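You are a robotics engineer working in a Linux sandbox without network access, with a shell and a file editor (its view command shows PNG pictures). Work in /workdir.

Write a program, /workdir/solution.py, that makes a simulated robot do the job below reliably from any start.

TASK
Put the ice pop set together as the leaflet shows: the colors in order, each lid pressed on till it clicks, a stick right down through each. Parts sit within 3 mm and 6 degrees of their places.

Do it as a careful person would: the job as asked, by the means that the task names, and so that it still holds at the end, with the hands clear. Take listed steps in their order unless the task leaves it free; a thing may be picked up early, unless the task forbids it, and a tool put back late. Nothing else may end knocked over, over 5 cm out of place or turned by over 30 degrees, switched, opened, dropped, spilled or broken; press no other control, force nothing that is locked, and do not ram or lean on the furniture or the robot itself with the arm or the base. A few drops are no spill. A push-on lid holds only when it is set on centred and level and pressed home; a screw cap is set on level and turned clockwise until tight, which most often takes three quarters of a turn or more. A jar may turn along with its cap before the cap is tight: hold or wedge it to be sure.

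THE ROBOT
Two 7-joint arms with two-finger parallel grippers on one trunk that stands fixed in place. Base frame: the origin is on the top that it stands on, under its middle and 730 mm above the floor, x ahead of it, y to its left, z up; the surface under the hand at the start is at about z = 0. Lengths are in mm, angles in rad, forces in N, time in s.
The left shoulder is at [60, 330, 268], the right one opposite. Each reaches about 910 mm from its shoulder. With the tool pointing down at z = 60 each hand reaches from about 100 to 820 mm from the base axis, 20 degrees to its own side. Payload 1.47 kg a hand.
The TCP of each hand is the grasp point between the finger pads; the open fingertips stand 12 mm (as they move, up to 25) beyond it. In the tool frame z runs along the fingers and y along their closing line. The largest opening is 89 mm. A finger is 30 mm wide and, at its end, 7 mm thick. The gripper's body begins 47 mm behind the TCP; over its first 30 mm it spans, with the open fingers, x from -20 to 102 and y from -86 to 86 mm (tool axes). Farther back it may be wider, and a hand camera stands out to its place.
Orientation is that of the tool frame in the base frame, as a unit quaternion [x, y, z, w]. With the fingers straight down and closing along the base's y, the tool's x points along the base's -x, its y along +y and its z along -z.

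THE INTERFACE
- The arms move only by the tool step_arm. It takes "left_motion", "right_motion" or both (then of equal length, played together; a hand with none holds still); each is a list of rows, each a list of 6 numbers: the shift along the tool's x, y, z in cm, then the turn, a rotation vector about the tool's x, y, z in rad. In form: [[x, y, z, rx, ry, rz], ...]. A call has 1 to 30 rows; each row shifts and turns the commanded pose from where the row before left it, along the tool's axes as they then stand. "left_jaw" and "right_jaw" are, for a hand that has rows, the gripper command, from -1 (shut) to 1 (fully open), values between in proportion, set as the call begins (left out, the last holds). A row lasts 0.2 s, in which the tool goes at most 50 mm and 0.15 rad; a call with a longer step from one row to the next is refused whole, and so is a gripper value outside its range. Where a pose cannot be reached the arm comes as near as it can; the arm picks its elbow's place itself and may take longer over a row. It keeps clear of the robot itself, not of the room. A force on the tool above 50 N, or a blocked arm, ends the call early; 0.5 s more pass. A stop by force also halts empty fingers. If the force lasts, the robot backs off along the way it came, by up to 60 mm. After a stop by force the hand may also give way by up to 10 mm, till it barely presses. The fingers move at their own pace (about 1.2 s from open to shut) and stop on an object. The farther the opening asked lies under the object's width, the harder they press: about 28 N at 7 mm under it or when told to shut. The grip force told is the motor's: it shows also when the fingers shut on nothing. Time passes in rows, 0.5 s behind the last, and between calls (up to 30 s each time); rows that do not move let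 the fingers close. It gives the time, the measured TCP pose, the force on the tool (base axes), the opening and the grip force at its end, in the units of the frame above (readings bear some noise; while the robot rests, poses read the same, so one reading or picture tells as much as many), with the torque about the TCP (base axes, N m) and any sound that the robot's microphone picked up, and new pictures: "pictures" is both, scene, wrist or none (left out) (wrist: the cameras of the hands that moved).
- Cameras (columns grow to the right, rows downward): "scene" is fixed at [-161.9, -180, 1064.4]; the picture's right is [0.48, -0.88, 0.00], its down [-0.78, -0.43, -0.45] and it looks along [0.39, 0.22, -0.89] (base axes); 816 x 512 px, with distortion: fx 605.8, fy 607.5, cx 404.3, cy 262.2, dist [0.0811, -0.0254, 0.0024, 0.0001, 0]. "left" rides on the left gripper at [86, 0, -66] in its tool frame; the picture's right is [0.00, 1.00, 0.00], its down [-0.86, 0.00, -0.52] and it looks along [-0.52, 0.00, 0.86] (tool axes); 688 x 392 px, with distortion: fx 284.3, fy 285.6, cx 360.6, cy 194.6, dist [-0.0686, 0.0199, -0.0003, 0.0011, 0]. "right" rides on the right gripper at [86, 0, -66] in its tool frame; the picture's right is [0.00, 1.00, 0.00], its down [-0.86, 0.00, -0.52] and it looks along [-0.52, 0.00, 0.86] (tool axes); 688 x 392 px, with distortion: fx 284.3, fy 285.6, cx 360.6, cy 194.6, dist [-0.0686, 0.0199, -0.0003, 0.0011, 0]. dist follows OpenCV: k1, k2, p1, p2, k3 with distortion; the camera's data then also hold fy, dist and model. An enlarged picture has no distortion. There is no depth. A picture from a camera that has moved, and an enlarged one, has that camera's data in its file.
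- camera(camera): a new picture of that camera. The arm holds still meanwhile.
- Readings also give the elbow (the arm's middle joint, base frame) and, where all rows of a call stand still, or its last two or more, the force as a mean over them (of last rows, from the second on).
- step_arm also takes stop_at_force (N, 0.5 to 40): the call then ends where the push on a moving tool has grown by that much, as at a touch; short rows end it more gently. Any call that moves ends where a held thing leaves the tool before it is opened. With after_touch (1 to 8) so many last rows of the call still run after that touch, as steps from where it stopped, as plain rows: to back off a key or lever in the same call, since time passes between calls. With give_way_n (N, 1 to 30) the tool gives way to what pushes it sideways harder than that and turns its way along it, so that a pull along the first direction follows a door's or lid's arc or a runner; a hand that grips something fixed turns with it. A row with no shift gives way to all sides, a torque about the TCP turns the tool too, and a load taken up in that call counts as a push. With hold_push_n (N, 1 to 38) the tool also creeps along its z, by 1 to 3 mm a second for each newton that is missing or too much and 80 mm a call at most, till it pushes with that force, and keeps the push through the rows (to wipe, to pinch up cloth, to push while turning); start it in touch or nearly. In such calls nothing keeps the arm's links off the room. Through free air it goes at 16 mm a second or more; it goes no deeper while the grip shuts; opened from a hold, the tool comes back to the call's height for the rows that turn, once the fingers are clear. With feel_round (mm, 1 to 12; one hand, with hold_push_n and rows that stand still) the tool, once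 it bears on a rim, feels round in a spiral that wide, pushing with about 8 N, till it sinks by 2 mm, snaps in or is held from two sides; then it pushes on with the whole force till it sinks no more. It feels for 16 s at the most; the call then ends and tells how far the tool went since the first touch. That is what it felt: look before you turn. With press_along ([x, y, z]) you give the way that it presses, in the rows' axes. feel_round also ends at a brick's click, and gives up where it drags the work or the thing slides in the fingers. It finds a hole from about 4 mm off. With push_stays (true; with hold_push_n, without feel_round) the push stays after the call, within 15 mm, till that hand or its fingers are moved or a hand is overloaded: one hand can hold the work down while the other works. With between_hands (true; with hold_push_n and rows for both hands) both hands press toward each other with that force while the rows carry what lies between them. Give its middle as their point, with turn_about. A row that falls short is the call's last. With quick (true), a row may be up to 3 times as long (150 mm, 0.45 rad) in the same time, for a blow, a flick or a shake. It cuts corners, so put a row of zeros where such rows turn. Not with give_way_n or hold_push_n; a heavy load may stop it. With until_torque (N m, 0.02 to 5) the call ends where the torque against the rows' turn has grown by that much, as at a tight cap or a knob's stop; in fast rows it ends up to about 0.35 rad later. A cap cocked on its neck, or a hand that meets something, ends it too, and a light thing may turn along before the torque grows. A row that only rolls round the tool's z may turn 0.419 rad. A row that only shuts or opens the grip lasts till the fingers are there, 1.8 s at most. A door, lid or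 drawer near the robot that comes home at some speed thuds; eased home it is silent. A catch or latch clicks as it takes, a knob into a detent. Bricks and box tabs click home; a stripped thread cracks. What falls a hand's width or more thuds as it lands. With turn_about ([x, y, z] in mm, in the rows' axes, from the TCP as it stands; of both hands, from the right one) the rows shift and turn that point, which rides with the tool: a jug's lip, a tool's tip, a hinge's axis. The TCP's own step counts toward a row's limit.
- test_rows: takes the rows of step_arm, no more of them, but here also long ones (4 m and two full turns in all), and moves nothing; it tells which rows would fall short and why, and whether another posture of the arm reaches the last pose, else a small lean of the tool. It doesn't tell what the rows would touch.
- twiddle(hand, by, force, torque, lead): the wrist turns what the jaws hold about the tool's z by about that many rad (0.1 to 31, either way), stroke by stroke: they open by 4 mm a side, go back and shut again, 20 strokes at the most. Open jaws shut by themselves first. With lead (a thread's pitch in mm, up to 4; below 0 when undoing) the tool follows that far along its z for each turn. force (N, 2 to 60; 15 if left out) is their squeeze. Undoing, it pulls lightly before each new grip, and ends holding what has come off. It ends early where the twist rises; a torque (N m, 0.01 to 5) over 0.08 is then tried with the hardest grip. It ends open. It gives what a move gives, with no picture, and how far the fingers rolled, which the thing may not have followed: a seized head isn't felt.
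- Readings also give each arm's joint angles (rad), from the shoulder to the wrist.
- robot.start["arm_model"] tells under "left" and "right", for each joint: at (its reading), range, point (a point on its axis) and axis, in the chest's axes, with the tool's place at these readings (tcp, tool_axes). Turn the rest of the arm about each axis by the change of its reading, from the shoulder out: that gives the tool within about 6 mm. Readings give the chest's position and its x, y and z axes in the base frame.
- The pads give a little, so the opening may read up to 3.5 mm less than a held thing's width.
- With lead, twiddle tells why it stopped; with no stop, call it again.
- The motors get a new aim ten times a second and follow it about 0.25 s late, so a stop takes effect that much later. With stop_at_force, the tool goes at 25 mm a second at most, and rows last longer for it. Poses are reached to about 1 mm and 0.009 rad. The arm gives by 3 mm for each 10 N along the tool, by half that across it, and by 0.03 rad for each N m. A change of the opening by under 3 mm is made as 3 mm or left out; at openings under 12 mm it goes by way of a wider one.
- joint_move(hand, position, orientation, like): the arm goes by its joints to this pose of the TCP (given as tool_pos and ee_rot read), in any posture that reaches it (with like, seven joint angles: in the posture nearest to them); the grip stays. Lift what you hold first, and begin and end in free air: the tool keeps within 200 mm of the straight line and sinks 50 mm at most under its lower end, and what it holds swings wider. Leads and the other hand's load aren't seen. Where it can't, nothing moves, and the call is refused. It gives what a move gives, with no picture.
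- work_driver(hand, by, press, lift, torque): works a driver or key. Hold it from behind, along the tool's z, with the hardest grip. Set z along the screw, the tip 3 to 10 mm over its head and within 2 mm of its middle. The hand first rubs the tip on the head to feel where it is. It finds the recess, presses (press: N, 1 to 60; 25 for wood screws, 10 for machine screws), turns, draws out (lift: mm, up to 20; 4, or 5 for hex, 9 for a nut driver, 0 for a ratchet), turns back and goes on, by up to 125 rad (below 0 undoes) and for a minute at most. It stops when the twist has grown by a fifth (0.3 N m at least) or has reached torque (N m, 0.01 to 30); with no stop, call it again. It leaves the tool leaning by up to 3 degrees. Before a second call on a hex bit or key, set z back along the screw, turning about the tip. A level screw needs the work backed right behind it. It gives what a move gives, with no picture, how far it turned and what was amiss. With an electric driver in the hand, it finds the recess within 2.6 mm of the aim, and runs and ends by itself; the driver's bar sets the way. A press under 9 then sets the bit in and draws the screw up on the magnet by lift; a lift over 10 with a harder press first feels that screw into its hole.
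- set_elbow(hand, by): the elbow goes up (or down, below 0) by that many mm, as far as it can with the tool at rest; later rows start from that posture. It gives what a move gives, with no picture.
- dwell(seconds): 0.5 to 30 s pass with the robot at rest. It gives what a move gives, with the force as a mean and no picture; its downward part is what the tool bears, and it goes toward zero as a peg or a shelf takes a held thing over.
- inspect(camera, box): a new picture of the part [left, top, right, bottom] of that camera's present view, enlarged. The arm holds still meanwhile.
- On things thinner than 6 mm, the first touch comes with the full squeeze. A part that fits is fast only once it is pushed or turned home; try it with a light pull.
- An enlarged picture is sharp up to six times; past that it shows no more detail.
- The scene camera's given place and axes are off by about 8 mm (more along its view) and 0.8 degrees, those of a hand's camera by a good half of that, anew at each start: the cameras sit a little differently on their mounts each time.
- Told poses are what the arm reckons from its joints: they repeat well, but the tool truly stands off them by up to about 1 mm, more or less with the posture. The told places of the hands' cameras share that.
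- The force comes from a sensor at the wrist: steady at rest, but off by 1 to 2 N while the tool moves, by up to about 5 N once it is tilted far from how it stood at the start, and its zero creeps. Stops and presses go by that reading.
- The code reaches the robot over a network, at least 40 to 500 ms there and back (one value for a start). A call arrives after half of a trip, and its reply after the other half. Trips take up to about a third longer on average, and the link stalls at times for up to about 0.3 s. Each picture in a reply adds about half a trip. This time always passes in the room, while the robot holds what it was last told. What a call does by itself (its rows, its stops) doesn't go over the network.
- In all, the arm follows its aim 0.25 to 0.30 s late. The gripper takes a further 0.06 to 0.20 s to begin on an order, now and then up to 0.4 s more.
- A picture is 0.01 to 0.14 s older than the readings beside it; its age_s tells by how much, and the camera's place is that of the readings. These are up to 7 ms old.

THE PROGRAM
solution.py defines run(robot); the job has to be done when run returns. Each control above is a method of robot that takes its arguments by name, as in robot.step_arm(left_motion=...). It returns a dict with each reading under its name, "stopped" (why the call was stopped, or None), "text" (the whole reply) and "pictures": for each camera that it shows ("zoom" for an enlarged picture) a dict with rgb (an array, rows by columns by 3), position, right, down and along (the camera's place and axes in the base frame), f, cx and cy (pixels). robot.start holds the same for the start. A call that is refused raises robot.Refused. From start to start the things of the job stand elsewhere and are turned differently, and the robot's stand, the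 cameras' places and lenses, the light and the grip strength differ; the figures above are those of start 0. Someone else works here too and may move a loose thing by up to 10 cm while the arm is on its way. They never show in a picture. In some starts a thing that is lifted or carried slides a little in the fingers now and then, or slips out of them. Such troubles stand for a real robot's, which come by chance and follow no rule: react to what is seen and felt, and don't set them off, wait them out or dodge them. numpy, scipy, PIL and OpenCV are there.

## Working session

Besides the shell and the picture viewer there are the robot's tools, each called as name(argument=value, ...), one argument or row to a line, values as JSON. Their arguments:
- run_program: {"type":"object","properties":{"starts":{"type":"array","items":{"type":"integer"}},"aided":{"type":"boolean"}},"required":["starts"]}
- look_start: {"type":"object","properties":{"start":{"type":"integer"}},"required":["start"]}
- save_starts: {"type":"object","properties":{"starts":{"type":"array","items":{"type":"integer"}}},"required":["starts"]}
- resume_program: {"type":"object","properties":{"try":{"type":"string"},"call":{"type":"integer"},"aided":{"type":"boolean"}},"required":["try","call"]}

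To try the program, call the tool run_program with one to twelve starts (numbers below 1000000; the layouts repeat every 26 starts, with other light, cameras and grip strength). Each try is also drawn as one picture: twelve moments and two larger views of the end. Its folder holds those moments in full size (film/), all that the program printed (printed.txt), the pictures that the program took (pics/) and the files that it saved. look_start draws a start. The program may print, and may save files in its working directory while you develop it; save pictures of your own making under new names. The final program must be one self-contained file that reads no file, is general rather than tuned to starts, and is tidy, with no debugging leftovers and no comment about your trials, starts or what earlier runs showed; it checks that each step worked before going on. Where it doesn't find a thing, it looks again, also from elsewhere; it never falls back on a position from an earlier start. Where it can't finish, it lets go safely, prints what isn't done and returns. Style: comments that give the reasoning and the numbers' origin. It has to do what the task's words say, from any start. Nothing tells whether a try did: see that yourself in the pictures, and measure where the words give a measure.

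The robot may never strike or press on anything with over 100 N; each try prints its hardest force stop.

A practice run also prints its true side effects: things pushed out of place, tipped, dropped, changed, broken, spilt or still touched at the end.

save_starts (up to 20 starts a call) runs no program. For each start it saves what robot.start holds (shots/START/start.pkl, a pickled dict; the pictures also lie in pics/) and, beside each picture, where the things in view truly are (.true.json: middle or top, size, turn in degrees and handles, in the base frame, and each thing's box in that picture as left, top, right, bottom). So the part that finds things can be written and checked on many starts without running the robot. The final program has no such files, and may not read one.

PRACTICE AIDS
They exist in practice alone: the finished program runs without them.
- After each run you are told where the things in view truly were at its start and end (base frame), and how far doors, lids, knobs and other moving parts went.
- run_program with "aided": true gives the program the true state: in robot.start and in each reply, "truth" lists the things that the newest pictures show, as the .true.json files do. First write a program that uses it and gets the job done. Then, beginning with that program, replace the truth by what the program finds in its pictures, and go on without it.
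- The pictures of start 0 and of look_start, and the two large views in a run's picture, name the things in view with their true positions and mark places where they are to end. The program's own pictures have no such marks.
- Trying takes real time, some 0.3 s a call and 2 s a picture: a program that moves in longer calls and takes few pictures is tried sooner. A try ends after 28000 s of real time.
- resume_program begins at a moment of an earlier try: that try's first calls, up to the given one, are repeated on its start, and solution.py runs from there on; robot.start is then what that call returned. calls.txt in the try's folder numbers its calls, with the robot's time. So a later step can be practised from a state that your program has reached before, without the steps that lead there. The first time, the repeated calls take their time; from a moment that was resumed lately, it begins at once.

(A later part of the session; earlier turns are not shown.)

```bash
cd /workdir && ls && wc -l src/*.py && cat tmp/t10.py && ls runs | tail -20
```

```text
build.sh
lib0.py
pics
probe.py
runs
shots
solution.py
src
start0
tmp
   325 src/a_geometry.py
   221 src/b_vision.py
   164 src/c_fitting.py
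   114 src/d_finding.py
   235 src/e_arms.py
   249 src/f_robot.py
   227 src/g_survey.py
   221 src/h_planning.py
   316 src/i_handling.py
   144 src/k_job.py
    75 src/z_dev.py
  2291 total
__name__='x'
exec(open('tmp/t_id.py').read())
def note(*a): pass
w,views,S=rebuild('runs/030_start10'); w.sides=find_table(views); print(len(views))
w.identify(views[2:10],[w.board,w.tray,w.block])
w.plate.pose=frame((112,-112,0),-93)
for v in views: 
    s=Search([v],w.plate,w.known(w.plate),w.on_table); win=v.window(w.plate)
    print(np.round(v.eye), win and round(s.overlap(w.plate.pose),2),end=' | ')
sel=[v for v in views[2:10] if v.window(w.plate)]
draw_all(w,sel[:6],mask=True)
026_start4
027_start3
027_start4
027_start5
027_start6
028_start4
029_start10
029_start11
029_start6
029_start7
029_start8
029_start9
030_start10
030_start11
030_start13
030_start14
030_start6
030_start8
031_start14
032_start14
```

View /workdir/tmp/a.png

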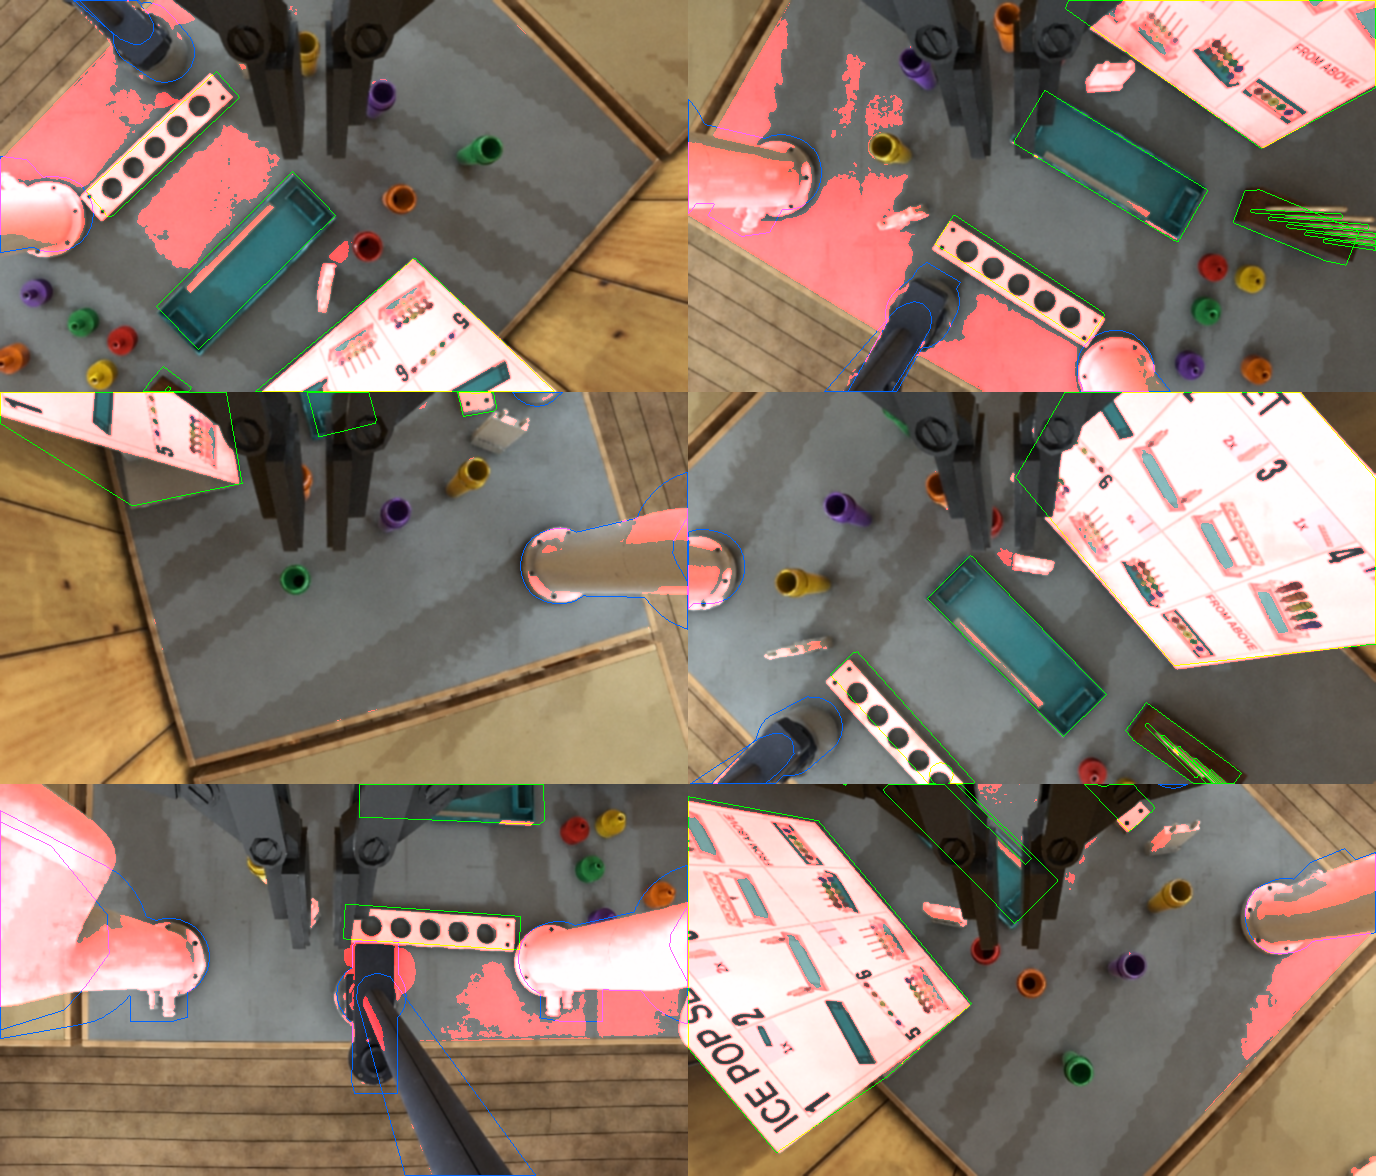

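```bash
cd /workdir && cat src/a_geometry.py
```

```text
"""Puts the ice pop set together: stands, rack plate, molds, lids, sticks, as on the leaflet.

Everything is found by fitting models of the parts to the hand cameras' pictures. The two arms
disagree by a millimetre or more, so the hand that carries a part also measures its seat.
Lengths are in mm, angles in degrees (joint angles in rad), poses are 4 x 4 matrices.
"""
import collections
import contextlib
import copy
import functools
import itertools

import cv2
import numpy as np
from scipy import ndimage
from scipy.sparse.csgraph import dijkstra
from scipy.spatial.transform import Rotation

HANDS = ("left", "right")
UP = np.array([0.0, 0.0, 1.0])


class Trouble(Exception):
    """A step did not work; the message says which."""


class Blocked(Trouble):
    """An arm did not get where it was sent."""


class Refusal(Blocked):
    """The robot would not take a call; nothing has moved."""


class Misfit(Trouble):
    """A part, still in the hand, did not go home."""


class Missing(Trouble):
    """A thing is not where it was last seen."""

    def __init__(self, thing, how="is not where it was"):
        super().__init__(f"the {thing.name} {how}")
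        self.thing = thing


class Dropped(Missing):
    """A part has left the hand."""


# ---------------------------------------------------------------------------------------------
# Frames
# ---------------------------------------------------------------------------------------------

def frame(at=(0, 0, 0), yaw=0.0, pitch=0.0, roll=0.0):
    pose = np.eye(4)
    pose[:3, :3] = Rotation.from_euler("ZYX", [yaw, pitch, roll], degrees=True).as_matrix()
    pose[:3, 3] = at
    return pose


def screw(step):
    """The pose of six numbers: a shift and a rotation vector."""
    pose = np.eye(4)
    pose[:3, :3] = Rotation.from_rotvec(step[3:], degrees=True).as_matrix()
    pose[:3, 3] = step[:3]
    return pose


def inverse(pose):
    return np.linalg.inv(pose)


def carry(pose, points):
    return np.asarray(points, float) @ pose[:3, :3].T + pose[:3, 3]


def shifted(pose, by):
    return frame(by) @ pose


def yaw_of(pose):
    """Where the pose heads. Its y tells that, for y stays level when a part tips over."""
    return np.degrees(np.arctan2(-pose[0, 1], pose[1, 1]))


def lean_of(pose):
    """The angle between the pose's z and straight up."""
    return np.degrees(np.arccos(np.clip(pose[2, 2], -1, 1)))


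def distance(a, b):
    return np.linalg.norm(a[:3, 3] - b[:3, 3])


def angle_between(a, b):
    return np.degrees(Rotation.from_matrix(a[:3, :3].T @ b[:3, :3]).magnitude())


def wrapped(angle, period=360.0):
    return (angle + period / 2) % period - period / 2


def unit(vectors):
    return vectors / np.maximum(np.linalg.norm(vectors, axis=-1, keepdims=True), 1e-9)


def tool_down(at, yaw=0.0, tilt=0.0):
    """Fingers down. At yaw 0 the camera is on the -x side; at tilt 31 it looks straight down."""
    return frame(at, yaw, 180.0 + tilt)


# ---------------------------------------------------------------------------------------------
# Shapes: unions of convex pieces, for outlines in pictures and for clearance
# ---------------------------------------------------------------------------------------------

class Piece:
    """A convex piece: its corners, and what encloses it: a box of these half sizes, grown
    sideways by radius and then to all sides by padding."""

    def __init__(self, corners, middle, half, radius=0.0, padding=0.0):
        self.corners = np.array(corners, float)
        self.middle = np.array(middle, float)
        self.size = np.array([*half, radius, padding], float)


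def box(x, y, z):
    spans = np.array([x, y, z], float)
    return Piece(list(itertools.product(*spans)), spans.mean(1), abs(np.diff(spans))[:, 0] / 2)


def ring(radius, z, centre=(0, 0), count=40):
    turn = np.arange(count) * 2 * np.pi / count
    return np.c_[centre[0] + radius * np.cos(turn), centre[1] + radius * np.sin(turn),
                 np.full(count, float(z))]


def lathe(*profile, centre=(0, 0)):
    """A turned piece from a convex profile of (radius, z)."""
    radii, heights = np.array(profile, float).T
    return Piece(np.vstack([ring(r, z, centre) for r, z in profile]),
                 (*centre, (heights.min() + heights.max()) / 2),
                 (0, 0, np.ptp(heights) / 2), radii.max())


def outline(x, y, z):
    """A level rectangle, counter-clockwise from above."""
    return np.array([[x[0], y[0], z], [x[1], y[0], z], [x[1], y[1], z], [x[0], y[1], z]], float)


class Shape:
    """pieces make the silhouette; marks are (paint, loop): level loops of edges inside it,
    with that paint to their left as seen from above; holes are loops that one sees through.
    The paint "any" stands for a change of colour either way."""

    def __init__(self, pieces, marks=(), holes=(), period=0.0, silhouette="own", blind=None, lit=None,
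                 solid=None):
        self.pieces, self.marks, self.holes = pieces, marks, holes
        self.solid = solid or pieces    # what is in the way, where that is less than the pieces
        self.period = period            # it looks the same after this turn; 0 if it is round
        self.silhouette = silhouette    # the paint within the silhouette; None if it is of no use
        self.blind = blind              # tells which edge points cannot be trusted
        self.lit = lit                  # the part of it that shows its paint even in the shade
        self.corners = np.vstack([piece.corners for piece in pieces])
        self.low, self.high = self.corners.min(0), self.corners.max(0)
        self.middle = (self.low + self.high) / 2
        self.radius = np.linalg.norm(self.corners - self.middle, axis=1).max()

    def lying(self, lean):
        """Its pose on the table, with its middle over the origin, when it leans so toward +x."""
        pose = frame(pitch=lean)
        return shifted(pose, -np.r_[carry(pose, self.middle)[:2], carry(pose, self.corners)[:, 2].min()])


class Thing:
    """A part or a piece of the room."""

    def __init__(self, name, shape, paint=None, pose=None):
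        self.name, self.shape, self.paint, self.pose = name, shape, paint, pose
        self.grip = None        # its pose in the tool while a hand holds it
        self.base = None        # the tray or block that it stands in
        self.offset = None      # its pose in that base, while the base is looked for
        self.former = None      # its pose before it was picked up or missed
        self.seated = False

    def at(self, pose):
        return Thing(self.name, self.shape, self.paint, pose)

    @property
    def middle(self):
        return carry(self.pose, self.shape.middle)


def capsule(start, end, radius):
    """A thing with round ends between two points."""
    length = np.linalg.norm(np.subtract(end, start))
    ball = [(radius * np.cos(a), radius * np.sin(a)) for a in np.radians([0, 40, 75])]
    corners = [ring(r, z, count=10) for r, h in ball for z in (-h, length + h)]
    corners += [ring(radius, z, count=10) for z in np.arange(60, length, 60)]
    pose = frame(start)
    pose[:3, :3] = Rotation.align_vectors([np.subtract(end, start)], [UP])[0].as_matrix()
    piece = Piece(np.vstack(corners), (0, 0, length / 2), (0, 0, length / 2), padding=radius)
    return Thing("robot", Shape([piece]), pose=pose)


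class Solids:
    """The prisms round the pieces of some things; tells how far points are from them."""

    def __init__(self, things):
        self.things = things
        pieces = [(thing.pose, piece) for thing in things for piece in thing.shape.solid]
        self.poses = np.array([pose for pose, _ in pieces]).reshape(-1, 4, 4)
        self.middles = np.array([carry(pose, piece.middle) for pose, piece in pieces]).reshape(-1, 3)
        self.sizes = np.array([piece.size for _, piece in pieces]).reshape(-1, 5)
        halves = self.sizes[:, :3] + self.sizes[:, 3:4] * (1, 1, 0) + self.sizes[:, 4:]
        self.extents = (abs(self.poses[:, :3, :3]) @ halves[..., None])[..., 0]

    def distance(self, points, within=60.0):
        """Distances beyond within are told as within; inside a prism they are below zero."""
        flat = points.reshape(-1, 3)
        nearest = np.full(len(flat), float(within))
        columns = np.ascontiguousarray(flat.T)
        lows, highs = self.middles - self.extents - within, self.middles + self.extents + within
        for k in np.flatnonzero((lows < flat.max(0)).all(1) & (highs > flat.min(0)).all(1)):
            near = np.flatnonzero(((columns > lows[k, :, None]) & (columns < highs[k, :, None])).all(0))
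            x, y, z = (abs((flat[near] - self.middles[k]) @ self.poses[k, :3, :3]) - self.sizes[k, :3]).T
            side = (np.hypot(np.maximum(x, 0), np.maximum(y, 0))
                    + np.minimum(np.maximum(x, y), 0) - self.sizes[k, 3])
            gap = (np.hypot(np.maximum(side, 0), np.maximum(z, 0))
                   + np.minimum(np.maximum(side, z), 0) - self.sizes[k, 4])
            nearest[near] = np.minimum(nearest[near], gap)
        return nearest.reshape(points.shape[:-1])

    def hide(self, points, eye, step=4.0, margin=1.5):
        """Whether the way from each point to the eye is blocked, or nearly so."""
        if not len(points):
            return np.zeros(0, bool)
        ways = eye - points
        lengths = np.linalg.norm(ways, axis=1)[:, None]
        along = np.minimum(np.arange(step + 1, lengths.max(), step), lengths - 20) / lengths
        return (self.distance(points[:, None] + along[..., None] * ways[:, None], margin + 2) < margin).any(1)


# The parts' sizes come from enlarged pictures of them, taken from several sides. Each has its
# origin in the middle of its underside. The tray's white strip is on its -y side, so along its
# +x the colours follow as the leaflet's view from above shows them.
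COLOURS = ("red", "orange", "yellow", "green", "purple")
PITCH = 50.0                    # between the molds
SOCKET_X, PEG_Y = 138.0, 17.0   # the stands' places in the tray, their pegs' places on them
TRAY_FLOOR, SOCKET_TOP = 4.0, 18.0
STAND_TOP, PEG_TOP = 68.0, 82.0
PLATE_TOP = 10.0
COLLAR_UNDERSIDE, COLLAR_TOP, MOLD_TOP = 62.0, 66.0, 80.0
LID_DECK, LID_TOP = 12.0, 24.0
STICK_LENGTH, STICK_PITCH = 135.0, 36.0
BLOCK_TOP, BLOCK_HOLE_FLOOR = 30.0, 5.0

STRIP = outline((-100, 100), (-45.5, -33.5), TRAY_FLOOR + 0.4)
STRIP_AND_LABELS = Shape([box((-160, 160), (-50, -33), (0, 12))])
SOCKETS = [box((x - 13.5, x + 13.5), (-31.5, 31.5), (TRAY_FLOOR, SOCKET_TOP)) for x in (-SOCKET_X, SOCKET_X)]
TRAY = Shape([box((-160, 160), (-50, 50), (0, 12))] + SOCKETS,
             marks=[("white", STRIP)], holes=[STRIP], period=360,
             solid=[box((-160, 160), (-50, 50), (0, TRAY_FLOOR))] + SOCKETS
             + [box((-160, 160), (side * 46, side * 50), (0, 12)) for side in (-1, 1)]
             + [box((side * 156, side * 160), (-50, 50), (0, 12)) for side in (-1, 1)],
             # The rim may hide the strip's outer edge, and white labels cover the wall beside it.
             blind=lambda p: (p[:, 1] < -43) & (p[:, 2] < 11) & ((p[:, 2] > 1) | (abs(p[:, 0]) > 96)))
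STAND = Shape([box((-10, 10), (-28, 28), (0, 16)), box((-6, 6), (-28, 28), (16, STAND_TOP))]
              + [lathe((3.5, STAND_TOP), (3.5, 80.8), (2.3, PEG_TOP), centre=(0, y))
                 for y in (-PEG_Y, PEG_Y)],
              # In the shade its white sides take the colour of whatever they face.
              marks=[("any", outline((-5.9, 5.9), (-27.9, 27.9), STAND_TOP)),
                     ("any", outline((-9.9, 9.9), (-27.9, 27.9), 16))]
              + [("any", ring(2.3, PEG_TOP, (0, y), 16)) for y in (-PEG_Y, PEG_Y)],
              period=180, silhouette="any", lit=Shape([box((-6, 6), (-28, 28), (STAND_TOP, STAND_TOP + 1))]))
PLATE_HOLES = ([ring(18.23, PLATE_TOP, (PITCH * i, 0))[::-1] for i in range(-2, 3)]
               + [ring(4.2, PLATE_TOP, (x, y), 16)[::-1]
                  for x in (-SOCKET_X, SOCKET_X) for y in (-PEG_Y, PEG_Y)])
PLATE = Shape([box((-150, 150), (-28, 28), (0, PLATE_TOP))],
              marks=[("white", loop) for loop in
                     PLATE_HOLES + [outline((-150, 150), (-28.1, 28.1), PLATE_TOP)]],
              holes=PLATE_HOLES[:5], period=180, silhouette=None)
MOLD = Shape([lathe((13.2, 0), (18.15, COLLAR_UNDERSIDE)),
              lathe((21.5, COLLAR_UNDERSIDE), (21.5, COLLAR_TOP)),
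              lathe((18.5, COLLAR_TOP), (18.5, 79), (17.5, MOLD_TOP))],
             marks=[("light", ring(14.95, MOLD_TOP)[::-1])])
LID = Shape([lathe((22.15, 0), (22.15, LID_DECK)), lathe((8, LID_DECK), (8, LID_TOP))],
            marks=[("light", ring(3.5, 22, count=20)[::-1])])
STICK = Shape([lathe((2.4, 0), (3, 0.6), (3, STICK_LENGTH - 0.6), (2.4, STICK_LENGTH))],
              silhouette="any")
BLOCK = Shape([box((-93, 93), (-30, 30), (0, BLOCK_TOP))], period=180)
# The leaflet lies on a wedge, 420 wide and 303 up its slope, which leans toward its frame's +x.
BOARD_LEAN = 30.0
BOARD = Shape([Piece([(x, y, z) for y in (-210, 210) for x, z in ((0, 0), (0, 303), (170, 98))],
                     (85, 0, 151.5), (85, 210, 151.5))], period=360, silhouette="any",
              lit=Shape([box((0, 1), (-210, 210), (0, 303))]))

# The leans at which a fallen part comes to rest on the table, as follows from its shape: a stand on
# its foot and top, a mold on its base and collar, a lid on its deck and chimney; or upside down.
FALLEN = {STAND: [94.4], PLATE: [], MOLD: [82.4, 180], LID: [140, 180], STICK: [90]}


def restated(shape, pose, reverse=False):
    """The same place, told so that a round part's y is level. A stick or the plate is the same
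    end for end; it is told with its z upward, or with reverse the other way round."""
    if shape in (STICK, PLATE) and (lean_of(pose) > 90) != reverse:
        pose = pose @ frame(2 * shape.middle, roll=180)
    if not shape.period and 3 < lean_of(pose) < 177:
        pose = frame(pose[:3, 3], np.degrees(np.arctan2(pose[1, 2], pose[0, 2])), lean_of(pose))
    return pose


def fingertip_reach(gap):
    """How far the fingertips stand beyond the TCP: they swing on links 55 mm long."""
    return np.sqrt(55.0 ** 2 - (gap / 2 - 9.0) ** 2) - 30.0


def finger_shape(gap):
    """Pads, their backs, knuckles and links, in the tool frame."""
    tip = fingertip_reach(gap)
    return Shape([box((-wide, wide), (side * (gap / 2 + inner), side * (gap / 2 + outer)),
                      (tip - start, tip - end))
                  for side in (-1, 1) for wide, inner, outer, start, end in
                  ((15, 0, 7, 40, 0), (10, 5, 12, 45, 14), (13, 0, 17, 58, 39),
                   (13, -4, 32, 75, 53))])
```

```bash
cd /workdir && cat src/b_vision.py src/d_finding.py
```

```text
# ---------------------------------------------------------------------------------------------
# Pictures
# ---------------------------------------------------------------------------------------------

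# Each paint's hue and how far it strays in light and shade, once the table is made gray.
HUES = {"red": (1, 9), "orange": (22, 8), "yellow": (46, 11), "green": (135, 22),
        "purple": (272, 25), "teal": (186, 18), "brown": (18, 14), "wood": (30, 12)}
TOOL_TO_CAMERA = frame((86.5, 0, -67), 0, -31.1) @ frame(yaw=90)   # as the robot tells it


def smoothstep(values, low, high):
    return np.clip((values - low) / (high - low), 0, 1)


class View:
    """A picture with its camera. mount is the camera's true pose in its told one; gray is the
    table's colour, which a wide picture measures for itself."""

    def __init__(self, picture, mount, gap, gray=None, robot=(), arm=None):
        self.arm = arm
        self.robot = list(robot)        # the robot's own links as they stood, which may be in view
        self.told = np.eye(4)
        axes = np.column_stack([picture[name] for name in ("right", "down", "along")])
        self.told[:3, :3] = Rotation.from_matrix(axes).as_matrix()
        self.told[:3, 3] = picture["position"]
        self.focal = np.array([picture["f"], picture.get("fy", picture["f"])])
        self.centre = np.array([picture["cx"], picture["cy"]])
        self.lens = np.array(picture.get("dist", np.zeros(5)), float)
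        self.height, self.width = picture["rgb"].shape[:2]
        self.remount(mount)
        self.mask_fingers(gap)
        rgb = cv2.GaussianBlur(picture["rgb"].astype(np.float32), (0, 0), 0.8)
        self.gray = self._table_colour(rgb) if gray is None else gray
        self.rgb = rgb / self.gray.astype(np.float32)          # the table is now about (1, 1, 1)
        self.hue, self.saturation, self.value = cv2.split(cv2.cvtColor(self.rgb, cv2.COLOR_RGB2HSV))

    def remount(self, mount):
        self.pose = self.told @ mount
        self.eye = self.pose[:3, 3]

    def mask_fingers(self, gap):
        fingers = self.draw(finger_shape(gap), self.told @ inverse(TOOL_TO_CAMERA))
        self.clear = ~cv2.dilate(fingers, np.ones((3, 3)), iterations=int(self.focal[0] / 40)).astype(bool)

    def with_gap(self, gap):
        view = copy.copy(self)
        view.mask_fingers(gap)
        return view

    def from_tool(self, tool):
        """The same camera with the tool elsewhere, to tell what it would see from there."""
        view = copy.copy(self)
        view.told = tool @ TOOL_TO_CAMERA
        view.remount(np.eye(4))
        return view

    def sees(self, points, obstacles, step):
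        pixels = self.project(points)
        seen = sample(self.clear.astype(np.uint8), pixels[None])[0] > 0
        seen[seen] = ~obstacles.hide(points[seen], self.eye, step)
        return seen

    def _table_colour(self, rgb):
        """The table is the commonest gray; the paper is twice as light, the fingers are black."""
        pixels = rgb[self.clear][::7]
        top = pixels.max(1)
        grays = pixels[(np.ptp(pixels, axis=1) < 0.26 * top) & (top > 45) & (top < 165)]
        if len(grays) < 100:
            return np.full(3, 100.0)
        level = grays.mean(1)
        return np.median(grays[abs(level / np.percentile(level, 40) - 1) < 0.25], axis=0)

    def project(self, points):
        local = (points - self.eye) @ self.pose[:3, :3]
        x, y = np.moveaxis(local[..., :2] / np.maximum(local[..., 2:], 5.0), -1, 0)
        k1, k2, p1, p2 = self.lens[:4]
        r = np.minimum(x * x + y * y, 2.5)      # the lens formula holds within the picture only
        gain = 1 + r * (k1 + r * k2)
        bent = np.stack([x * gain + 2 * p1 * x * y * (r < 2.5) + p2 * (r + 2 * x * x) * (r < 2.5),
                         y * gain + p1 * (r + 2 * y * y) * (r < 2.5) + 2 * p2 * x * y * (r < 2.5)], -1)
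        return bent * self.focal + self.centre

    def onto(self, pixels, z):
        """Where the pixels' rays meet the level z."""
        matrix = np.array([[self.focal[0], 0, self.centre[0]], [0, self.focal[1], self.centre[1]],
                           [0, 0, 1]])
        flat = cv2.undistortPoints(np.array(pixels, float).reshape(-1, 1, 2), matrix, self.lens)
        rays = np.c_[flat[:, 0], np.ones(len(flat))] @ self.pose[:3, :3].T
        return self.eye + rays * ((z - self.eye[2]) / np.minimum(rays[:, 2], -1e-3))[:, None]

    def inside(self, pixels, margin=0):
        return ((pixels >= margin) & (pixels <= (self.width - 1 - margin,
                                                 self.height - 1 - margin))).all(-1)

    def scale_at(self, point):
        """Pixels to the mm at that point."""
        return self.focal[0] / max((point - self.eye) @ self.pose[:3, 2], 30.0)

    def draw(self, shape, pose, window=None):
        """The shape's silhouette as a mask of the picture, or of a (left, top, right, bottom)."""
        left, top, right, bottom = window or (0, 0, self.width, self.height)
        mask = np.zeros((bottom - top, right - left), np.uint8)
        loops = [(piece.corners, 1) for piece in shape.pieces] + [(h, 0) for h in shape.holes]
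        for corners, paint in loops:
            pixels = self._in_front(carry(pose, corners))
            if len(pixels):
                hull = cv2.convexHull(np.rint((pixels - (left, top)) * 16).astype(np.int32))
                cv2.fillConvexPoly(mask, hull, paint, shift=4)
        return mask

    def _in_front(self, points):
        """The pixels of those points that are in front of the camera."""
        return np.clip(self.project(points[(points - self.eye) @ self.pose[:3, 2] > 5]), -8000, 8000)

    def silhouette(self, thing):
        return self.draw(thing.shape, thing.pose)

    def window(self, thing, grow=0.0):
        """(left, top, right, bottom) round the thing within the picture; None if out of view."""
        pixels = self._in_front(carry(thing.pose, thing.shape.corners))
        if not len(pixels):
            return None
        margin = grow * np.ptp(pixels, axis=0).min() + 3
        low = np.maximum(pixels.min(0) - margin, 0).astype(int)
        high = np.minimum(pixels.max(0) + margin, (self.width, self.height)).astype(int)
        return (*low.tolist(), *high.tolist()) if (high - low > 4).all() else None

    def _hue_match(self, paint):
        hue, spread = HUES[paint]
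        off = (180 - abs(abs(self.hue - hue) - 180)) / (1.2 * spread)
        return 1 / (1 + np.square(off * off))

    @functools.lru_cache(maxsize=32)
    def likeness(self, paint):
        """How much each pixel looks like that paint, from 0 to 1."""
        if paint == "white":
            # White in shade is no lighter than the table in the light, so compare it with the
            # table close by.
            table = self.table_mask().astype(np.float32)
            nearby = ((cv2.GaussianBlur(table * self.value, (0, 0), 9) + 0.01)
                      / (cv2.GaussianBlur(table, (0, 0), 9) + 0.01))
            like = smoothstep(self.value / nearby, 1.12, 1.4) * smoothstep(-self.saturation, -0.3, -0.2)
        else:
            like = self._hue_match(paint) * smoothstep(self.value, 0.08, 0.16)
            if paint == "brown":
                like *= smoothstep(self.saturation, 0.2, 0.35) * smoothstep(-self.value, -1.15, -0.85)
            elif paint == "wood":       # paler than the orange parts, lighter than the block
                like *= (smoothstep(self.saturation, 0.15, 0.25) * smoothstep(-self.saturation, -0.72, -0.58)
                         * smoothstep(self.value, 0.8, 1.1))
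            elif paint in COLOURS[:3]:
                like *= smoothstep(self.saturation, 0.35, 0.5)
            else:
                like *= smoothstep(self.saturation, 0.2, 0.35)
        return like.astype(np.float32)

    @functools.lru_cache(maxsize=8)
    def slopes(self, paint, blur, coarse):
        """The height of steps in that paint, along the columns and along the rows. The likeness
        ignores shading, which suits a coarse search; the plain amount puts edges where they are."""
        if paint == "light":
            amount = self.value
        elif paint == "any":
            red, green, blue = cv2.split(self.rgb)
            level = (red + green + blue) / 3 + 0.2
            amount = cv2.merge([0.8 * np.log(level), (red - blue) / level, (green - (red + blue) / 2) / level])
        elif paint == "white":
            amount = self.rgb.min(2)
        elif coarse:
            amount = self.likeness(paint)
        else:
            amount = self._hue_match(paint) * self.saturation * self.value
        amount = cv2.GaussianBlur(amount.astype(np.float32), (0, 0), blur)
        return np.dstack(np.gradient(amount, axis=(1, 0))) * np.float32(2.5 * np.hypot(blur, 1))

    def table_mask(self):
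        level = cv2.GaussianBlur(self.value, (0, 0), 1.2)
        slope = np.hypot(*np.gradient(np.log(level + 0.05)))
        plain = (self.saturation < 0.2) & (level > 0.45) & (slope < 0.025) & self.clear
        labels, count = ndimage.label(plain)
        ids = 1 + np.flatnonzero(np.bincount(labels.ravel(), minlength=count + 1)[1:] > 1500)
        if not len(ids):
            return np.zeros_like(plain)
        return np.isin(labels, ids[np.array(ndimage.median(level, labels, ids)) < 1.22])


def find_table(views):
    """The gray table's four edges, from its wooden rim, as (outward normal, distance from the
    origin, whether it was seen). For an edge out of view, the distance is that of the farthest
    bit of table in view."""
    tops, rims = [], []
    for view in views:
        table = view.table_mask()
        wood = (abs(wrapped(view.hue - 30)) < 14) & (view.saturation > 0.3) & (view.value > 0.9)
        beside = cv2.dilate(table.astype(np.uint8), np.ones((11, 11))).astype(bool)
        first = wood & ~cv2.erode(wood.astype(np.uint8), np.ones((3, 3))).astype(bool)
        for found, mask, stride in ((tops, table, 23), (rims, first & beside & view.clear, 1)):
            pixels = np.argwhere(mask)[::stride, ::-1]
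            if len(pixels):
                points = view.onto(pixels, 0.0)
                found.append(points[np.linalg.norm(points - view.eye, axis=1) < 1100, :2])
    if not tops or not rims:
        return []
    tops, rims = np.vstack(tops), np.vstack(rims)

    def edge(angle):
        """The count of rim points on the best line with little table beyond it, and its place."""
        normal = np.array([np.cos(np.radians(angle)), np.sin(np.radians(angle))])
        most, bound = np.percentile(tops @ normal, [88, 98])
        counts, places = np.histogram(rims @ normal, np.arange(most, bound + 300, 4.0))
        counts = np.convolve(counts, [1, 2, 1], "same")
        return counts.max(), places[counts.argmax()], normal, bound

    square = max(np.arange(0, 90, 0.5),
                 key=lambda angle: sum(edge(angle + 90 * k)[0] ** 2 for k in range(4)))
    sides = []
    for angle in square + 90 * np.arange(4):
        count, place, normal, bound = edge(angle)
        sides.append((np.r_[normal, 0.0], place if count > 60 else bound, count > 60))
    return sides


# ---------------------------------------------------------------------------------------------
# Finding: patches of a part's paint suggest places, and its silhouette in all views decides
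# ---------------------------------------------------------------------------------------------

class Search:
    """Looks for one thing in some views. What the known things cover tells nothing either way,
    unless its paint shows there: it may stand in front of them, or lie on them."""

    def __init__(self, views, thing, known, allowed):
        self.thing, self.allowed = thing, allowed
        # The robot and the leaflet may pass for any paint, and blurred warm colours for wood.
        alike = (None, thing.paint, *(COLOURS[:3] if thing.paint == "wood" else ()))
        self.views = []
        for view in views:
            free, paint = view.clear.copy(), view.likeness(thing.paint)
            for other in known + view.robot:
                if view.window(other):
                    covered = view.draw(Shape(other.shape.pieces), other.pose)
                    covered = cv2.dilate(covered, np.ones((3, 3)), iterations=int(view.focal[0] / 400) + 2) > 0
                    if thing.shape in FALLEN and other.shape is not BOARD and other.paint not in alike:
                        covered &= paint < 0.5
                    if thing.paint == "white" and other.shape is TRAY:
                        covered |= cv2.dilate(view.draw(STRIP_AND_LABELS, other.pose), np.ones((5, 5))) > 0
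                    free &= ~covered
            self.views.append((view, free, paint * free))

    def overlap(self, pose, views=None):
        """The share that silhouette and paint have in common; less where little of it shows."""
        shape, common, joint = self.thing.shape, 0.0, 0.0
        for view, free, paint in views or self.views:
            window = view.window(self.thing.at(pose), grow=0.2)
            if window:
                part = np.s_[window[1]:window[3], window[0]:window[2]]
                drawn = view.draw(shape, pose, window) * free[part]
                lit = shape.lit if lean_of(pose) < 45 else None
                due = drawn if lit is None else drawn * (0.2 + 0.8 * view.draw(lit, pose, window))
                whole = cv2.contourArea(cv2.convexHull(
                    view.project(carry(pose, (lit or shape).corners)).astype(np.float32))) + 1
                common += (due * paint[part]).sum() / whole
                joint += (due + (1 - drawn) * paint[part]).sum() / whole
        return common / (joint + 0.3)

    def patches(self):
        """Each view's patches of the paint that are of about the right size, by their middle pixels."""
        shape = self.thing.shape
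        for entry in self.views:
            view, _, paint = entry
            patches = cv2.morphologyEx((paint > 0.5).astype(np.uint8), cv2.MORPH_CLOSE, np.ones((5, 5)))
            _, _, stats, centres = cv2.connectedComponentsWithStats(patches)
            for area, centre in zip(stats[1:, cv2.CC_STAT_AREA], centres[1:]):
                size = area / (shape.radius * view.scale_at(view.onto(centre, 20)[0])) ** 2
                if (0.015 if shape is STICK else 0.08) < size < 6:
                    yield entry, centre

    def guess(self, entry, at, lean):
        """The pose with its middle there and that lean that best explains this one view."""
        shape = self.thing.shape
        turns = np.arange(0, 360 if lean % 180 else shape.period or 1, 6 if shape is STICK else 15)
        return max((frame(at, turn, lean) @ frame(-shape.middle) for turn in turns),
                   key=lambda pose: self.overlap(pose, [entry]))

    def on_the_table(self, lean):
        """(overlap, pose) of the likeliest place where it rests on the table with that lean."""
        height = carry(self.thing.shape.lying(lean), self.thing.shape.middle)[2]
        places = [(entry, entry[0].onto(centre, height)[0]) for entry, centre in self.patches()]
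        return self.best([self.guess(entry, at, lean) for entry, at in places if self.allowed(at)], False)

    def anywhere(self):
        """The same, but it may lean on other things or lie on them. The other views tell how far
        along its ray a patch is."""
        blurred = [(view, cv2.GaussianBlur(paint, (0, 0), 4 * view.focal[0] / 300)) for view, _, paint in self.views]
        places = []
        for entry, centre in self.patches():
            ray = entry[0].onto([centre] * 26, np.arange(3, 133, 5))
            support = sum(sample(paint, view.project(ray)[None])[0] for view, paint in blurred)
            at = np.average(ray, 0, np.exp(8 * support))
            if self.allowed(at):
                places.append((support.max(), entry, at))
        places.sort(key=lambda place: -place[0])
        leans = range(0, 91, 15) if self.thing.shape in (STICK, PLATE) else range(0, 181, 20)
        return self.best([self.thing.former] + [self.guess(entry, at, lean) for _, entry, at in places[:6]
                                                for lean in leans], True)

    def best(self, guesses, propped):
        found = []
        for score, pose in sorted(((self.overlap(pose), pose) for pose in guesses), key=lambda pair: -pair[0]):
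            if len(found) < (7 if propped else 4) and score > 0.1 and all(
                    distance(pose, other) > 20 or angle_between(pose, other) > 30 for _, other in found):
                found.append(self.polish(pose, propped))
        return max((pair for pair in found if self.allowed(pair[1][:3, 3])), key=lambda pair: pair[0],
                   default=(0, None))

    def polish(self, pose, propped):
        """Slides and turns it on the table, and if propped also along and round its own axes, in
        ever smaller steps."""
        shape = self.thing.shape
        score = self.overlap(pose)
        sliding = [0, 1, 5] if shape.period or lean_of(pose) > 10 else [0, 1]
        step = max(shape.radius / 3, 12.0)
        while step > 1 - 0.5 * propped:
            steps = np.diag([step] * 3 + [np.degrees(step / shape.radius)] * 3)
            own = pose @ frame(shape.middle)
            level = frame(own[:3, 3], yaw_of(pose))
            moves = [(level, steps[k]) for k in sliding] + [(own, change) for change in steps] * propped
            trials = [about @ screw(sign * change) @ inverse(about) @ pose for about, change in moves for sign in (-1, 1)]
            trials = [shifted(trial, max(-carry(trial, shape.corners)[:, 2].min(), 0) * UP) for trial in trials]
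            better, moved = max(((self.overlap(trial), trial) for trial in trials), key=lambda pair: pair[0])
            if better > score + 1e-3:
                score, pose = better, moved
            else:
                step /= 2
        return score, pose
```

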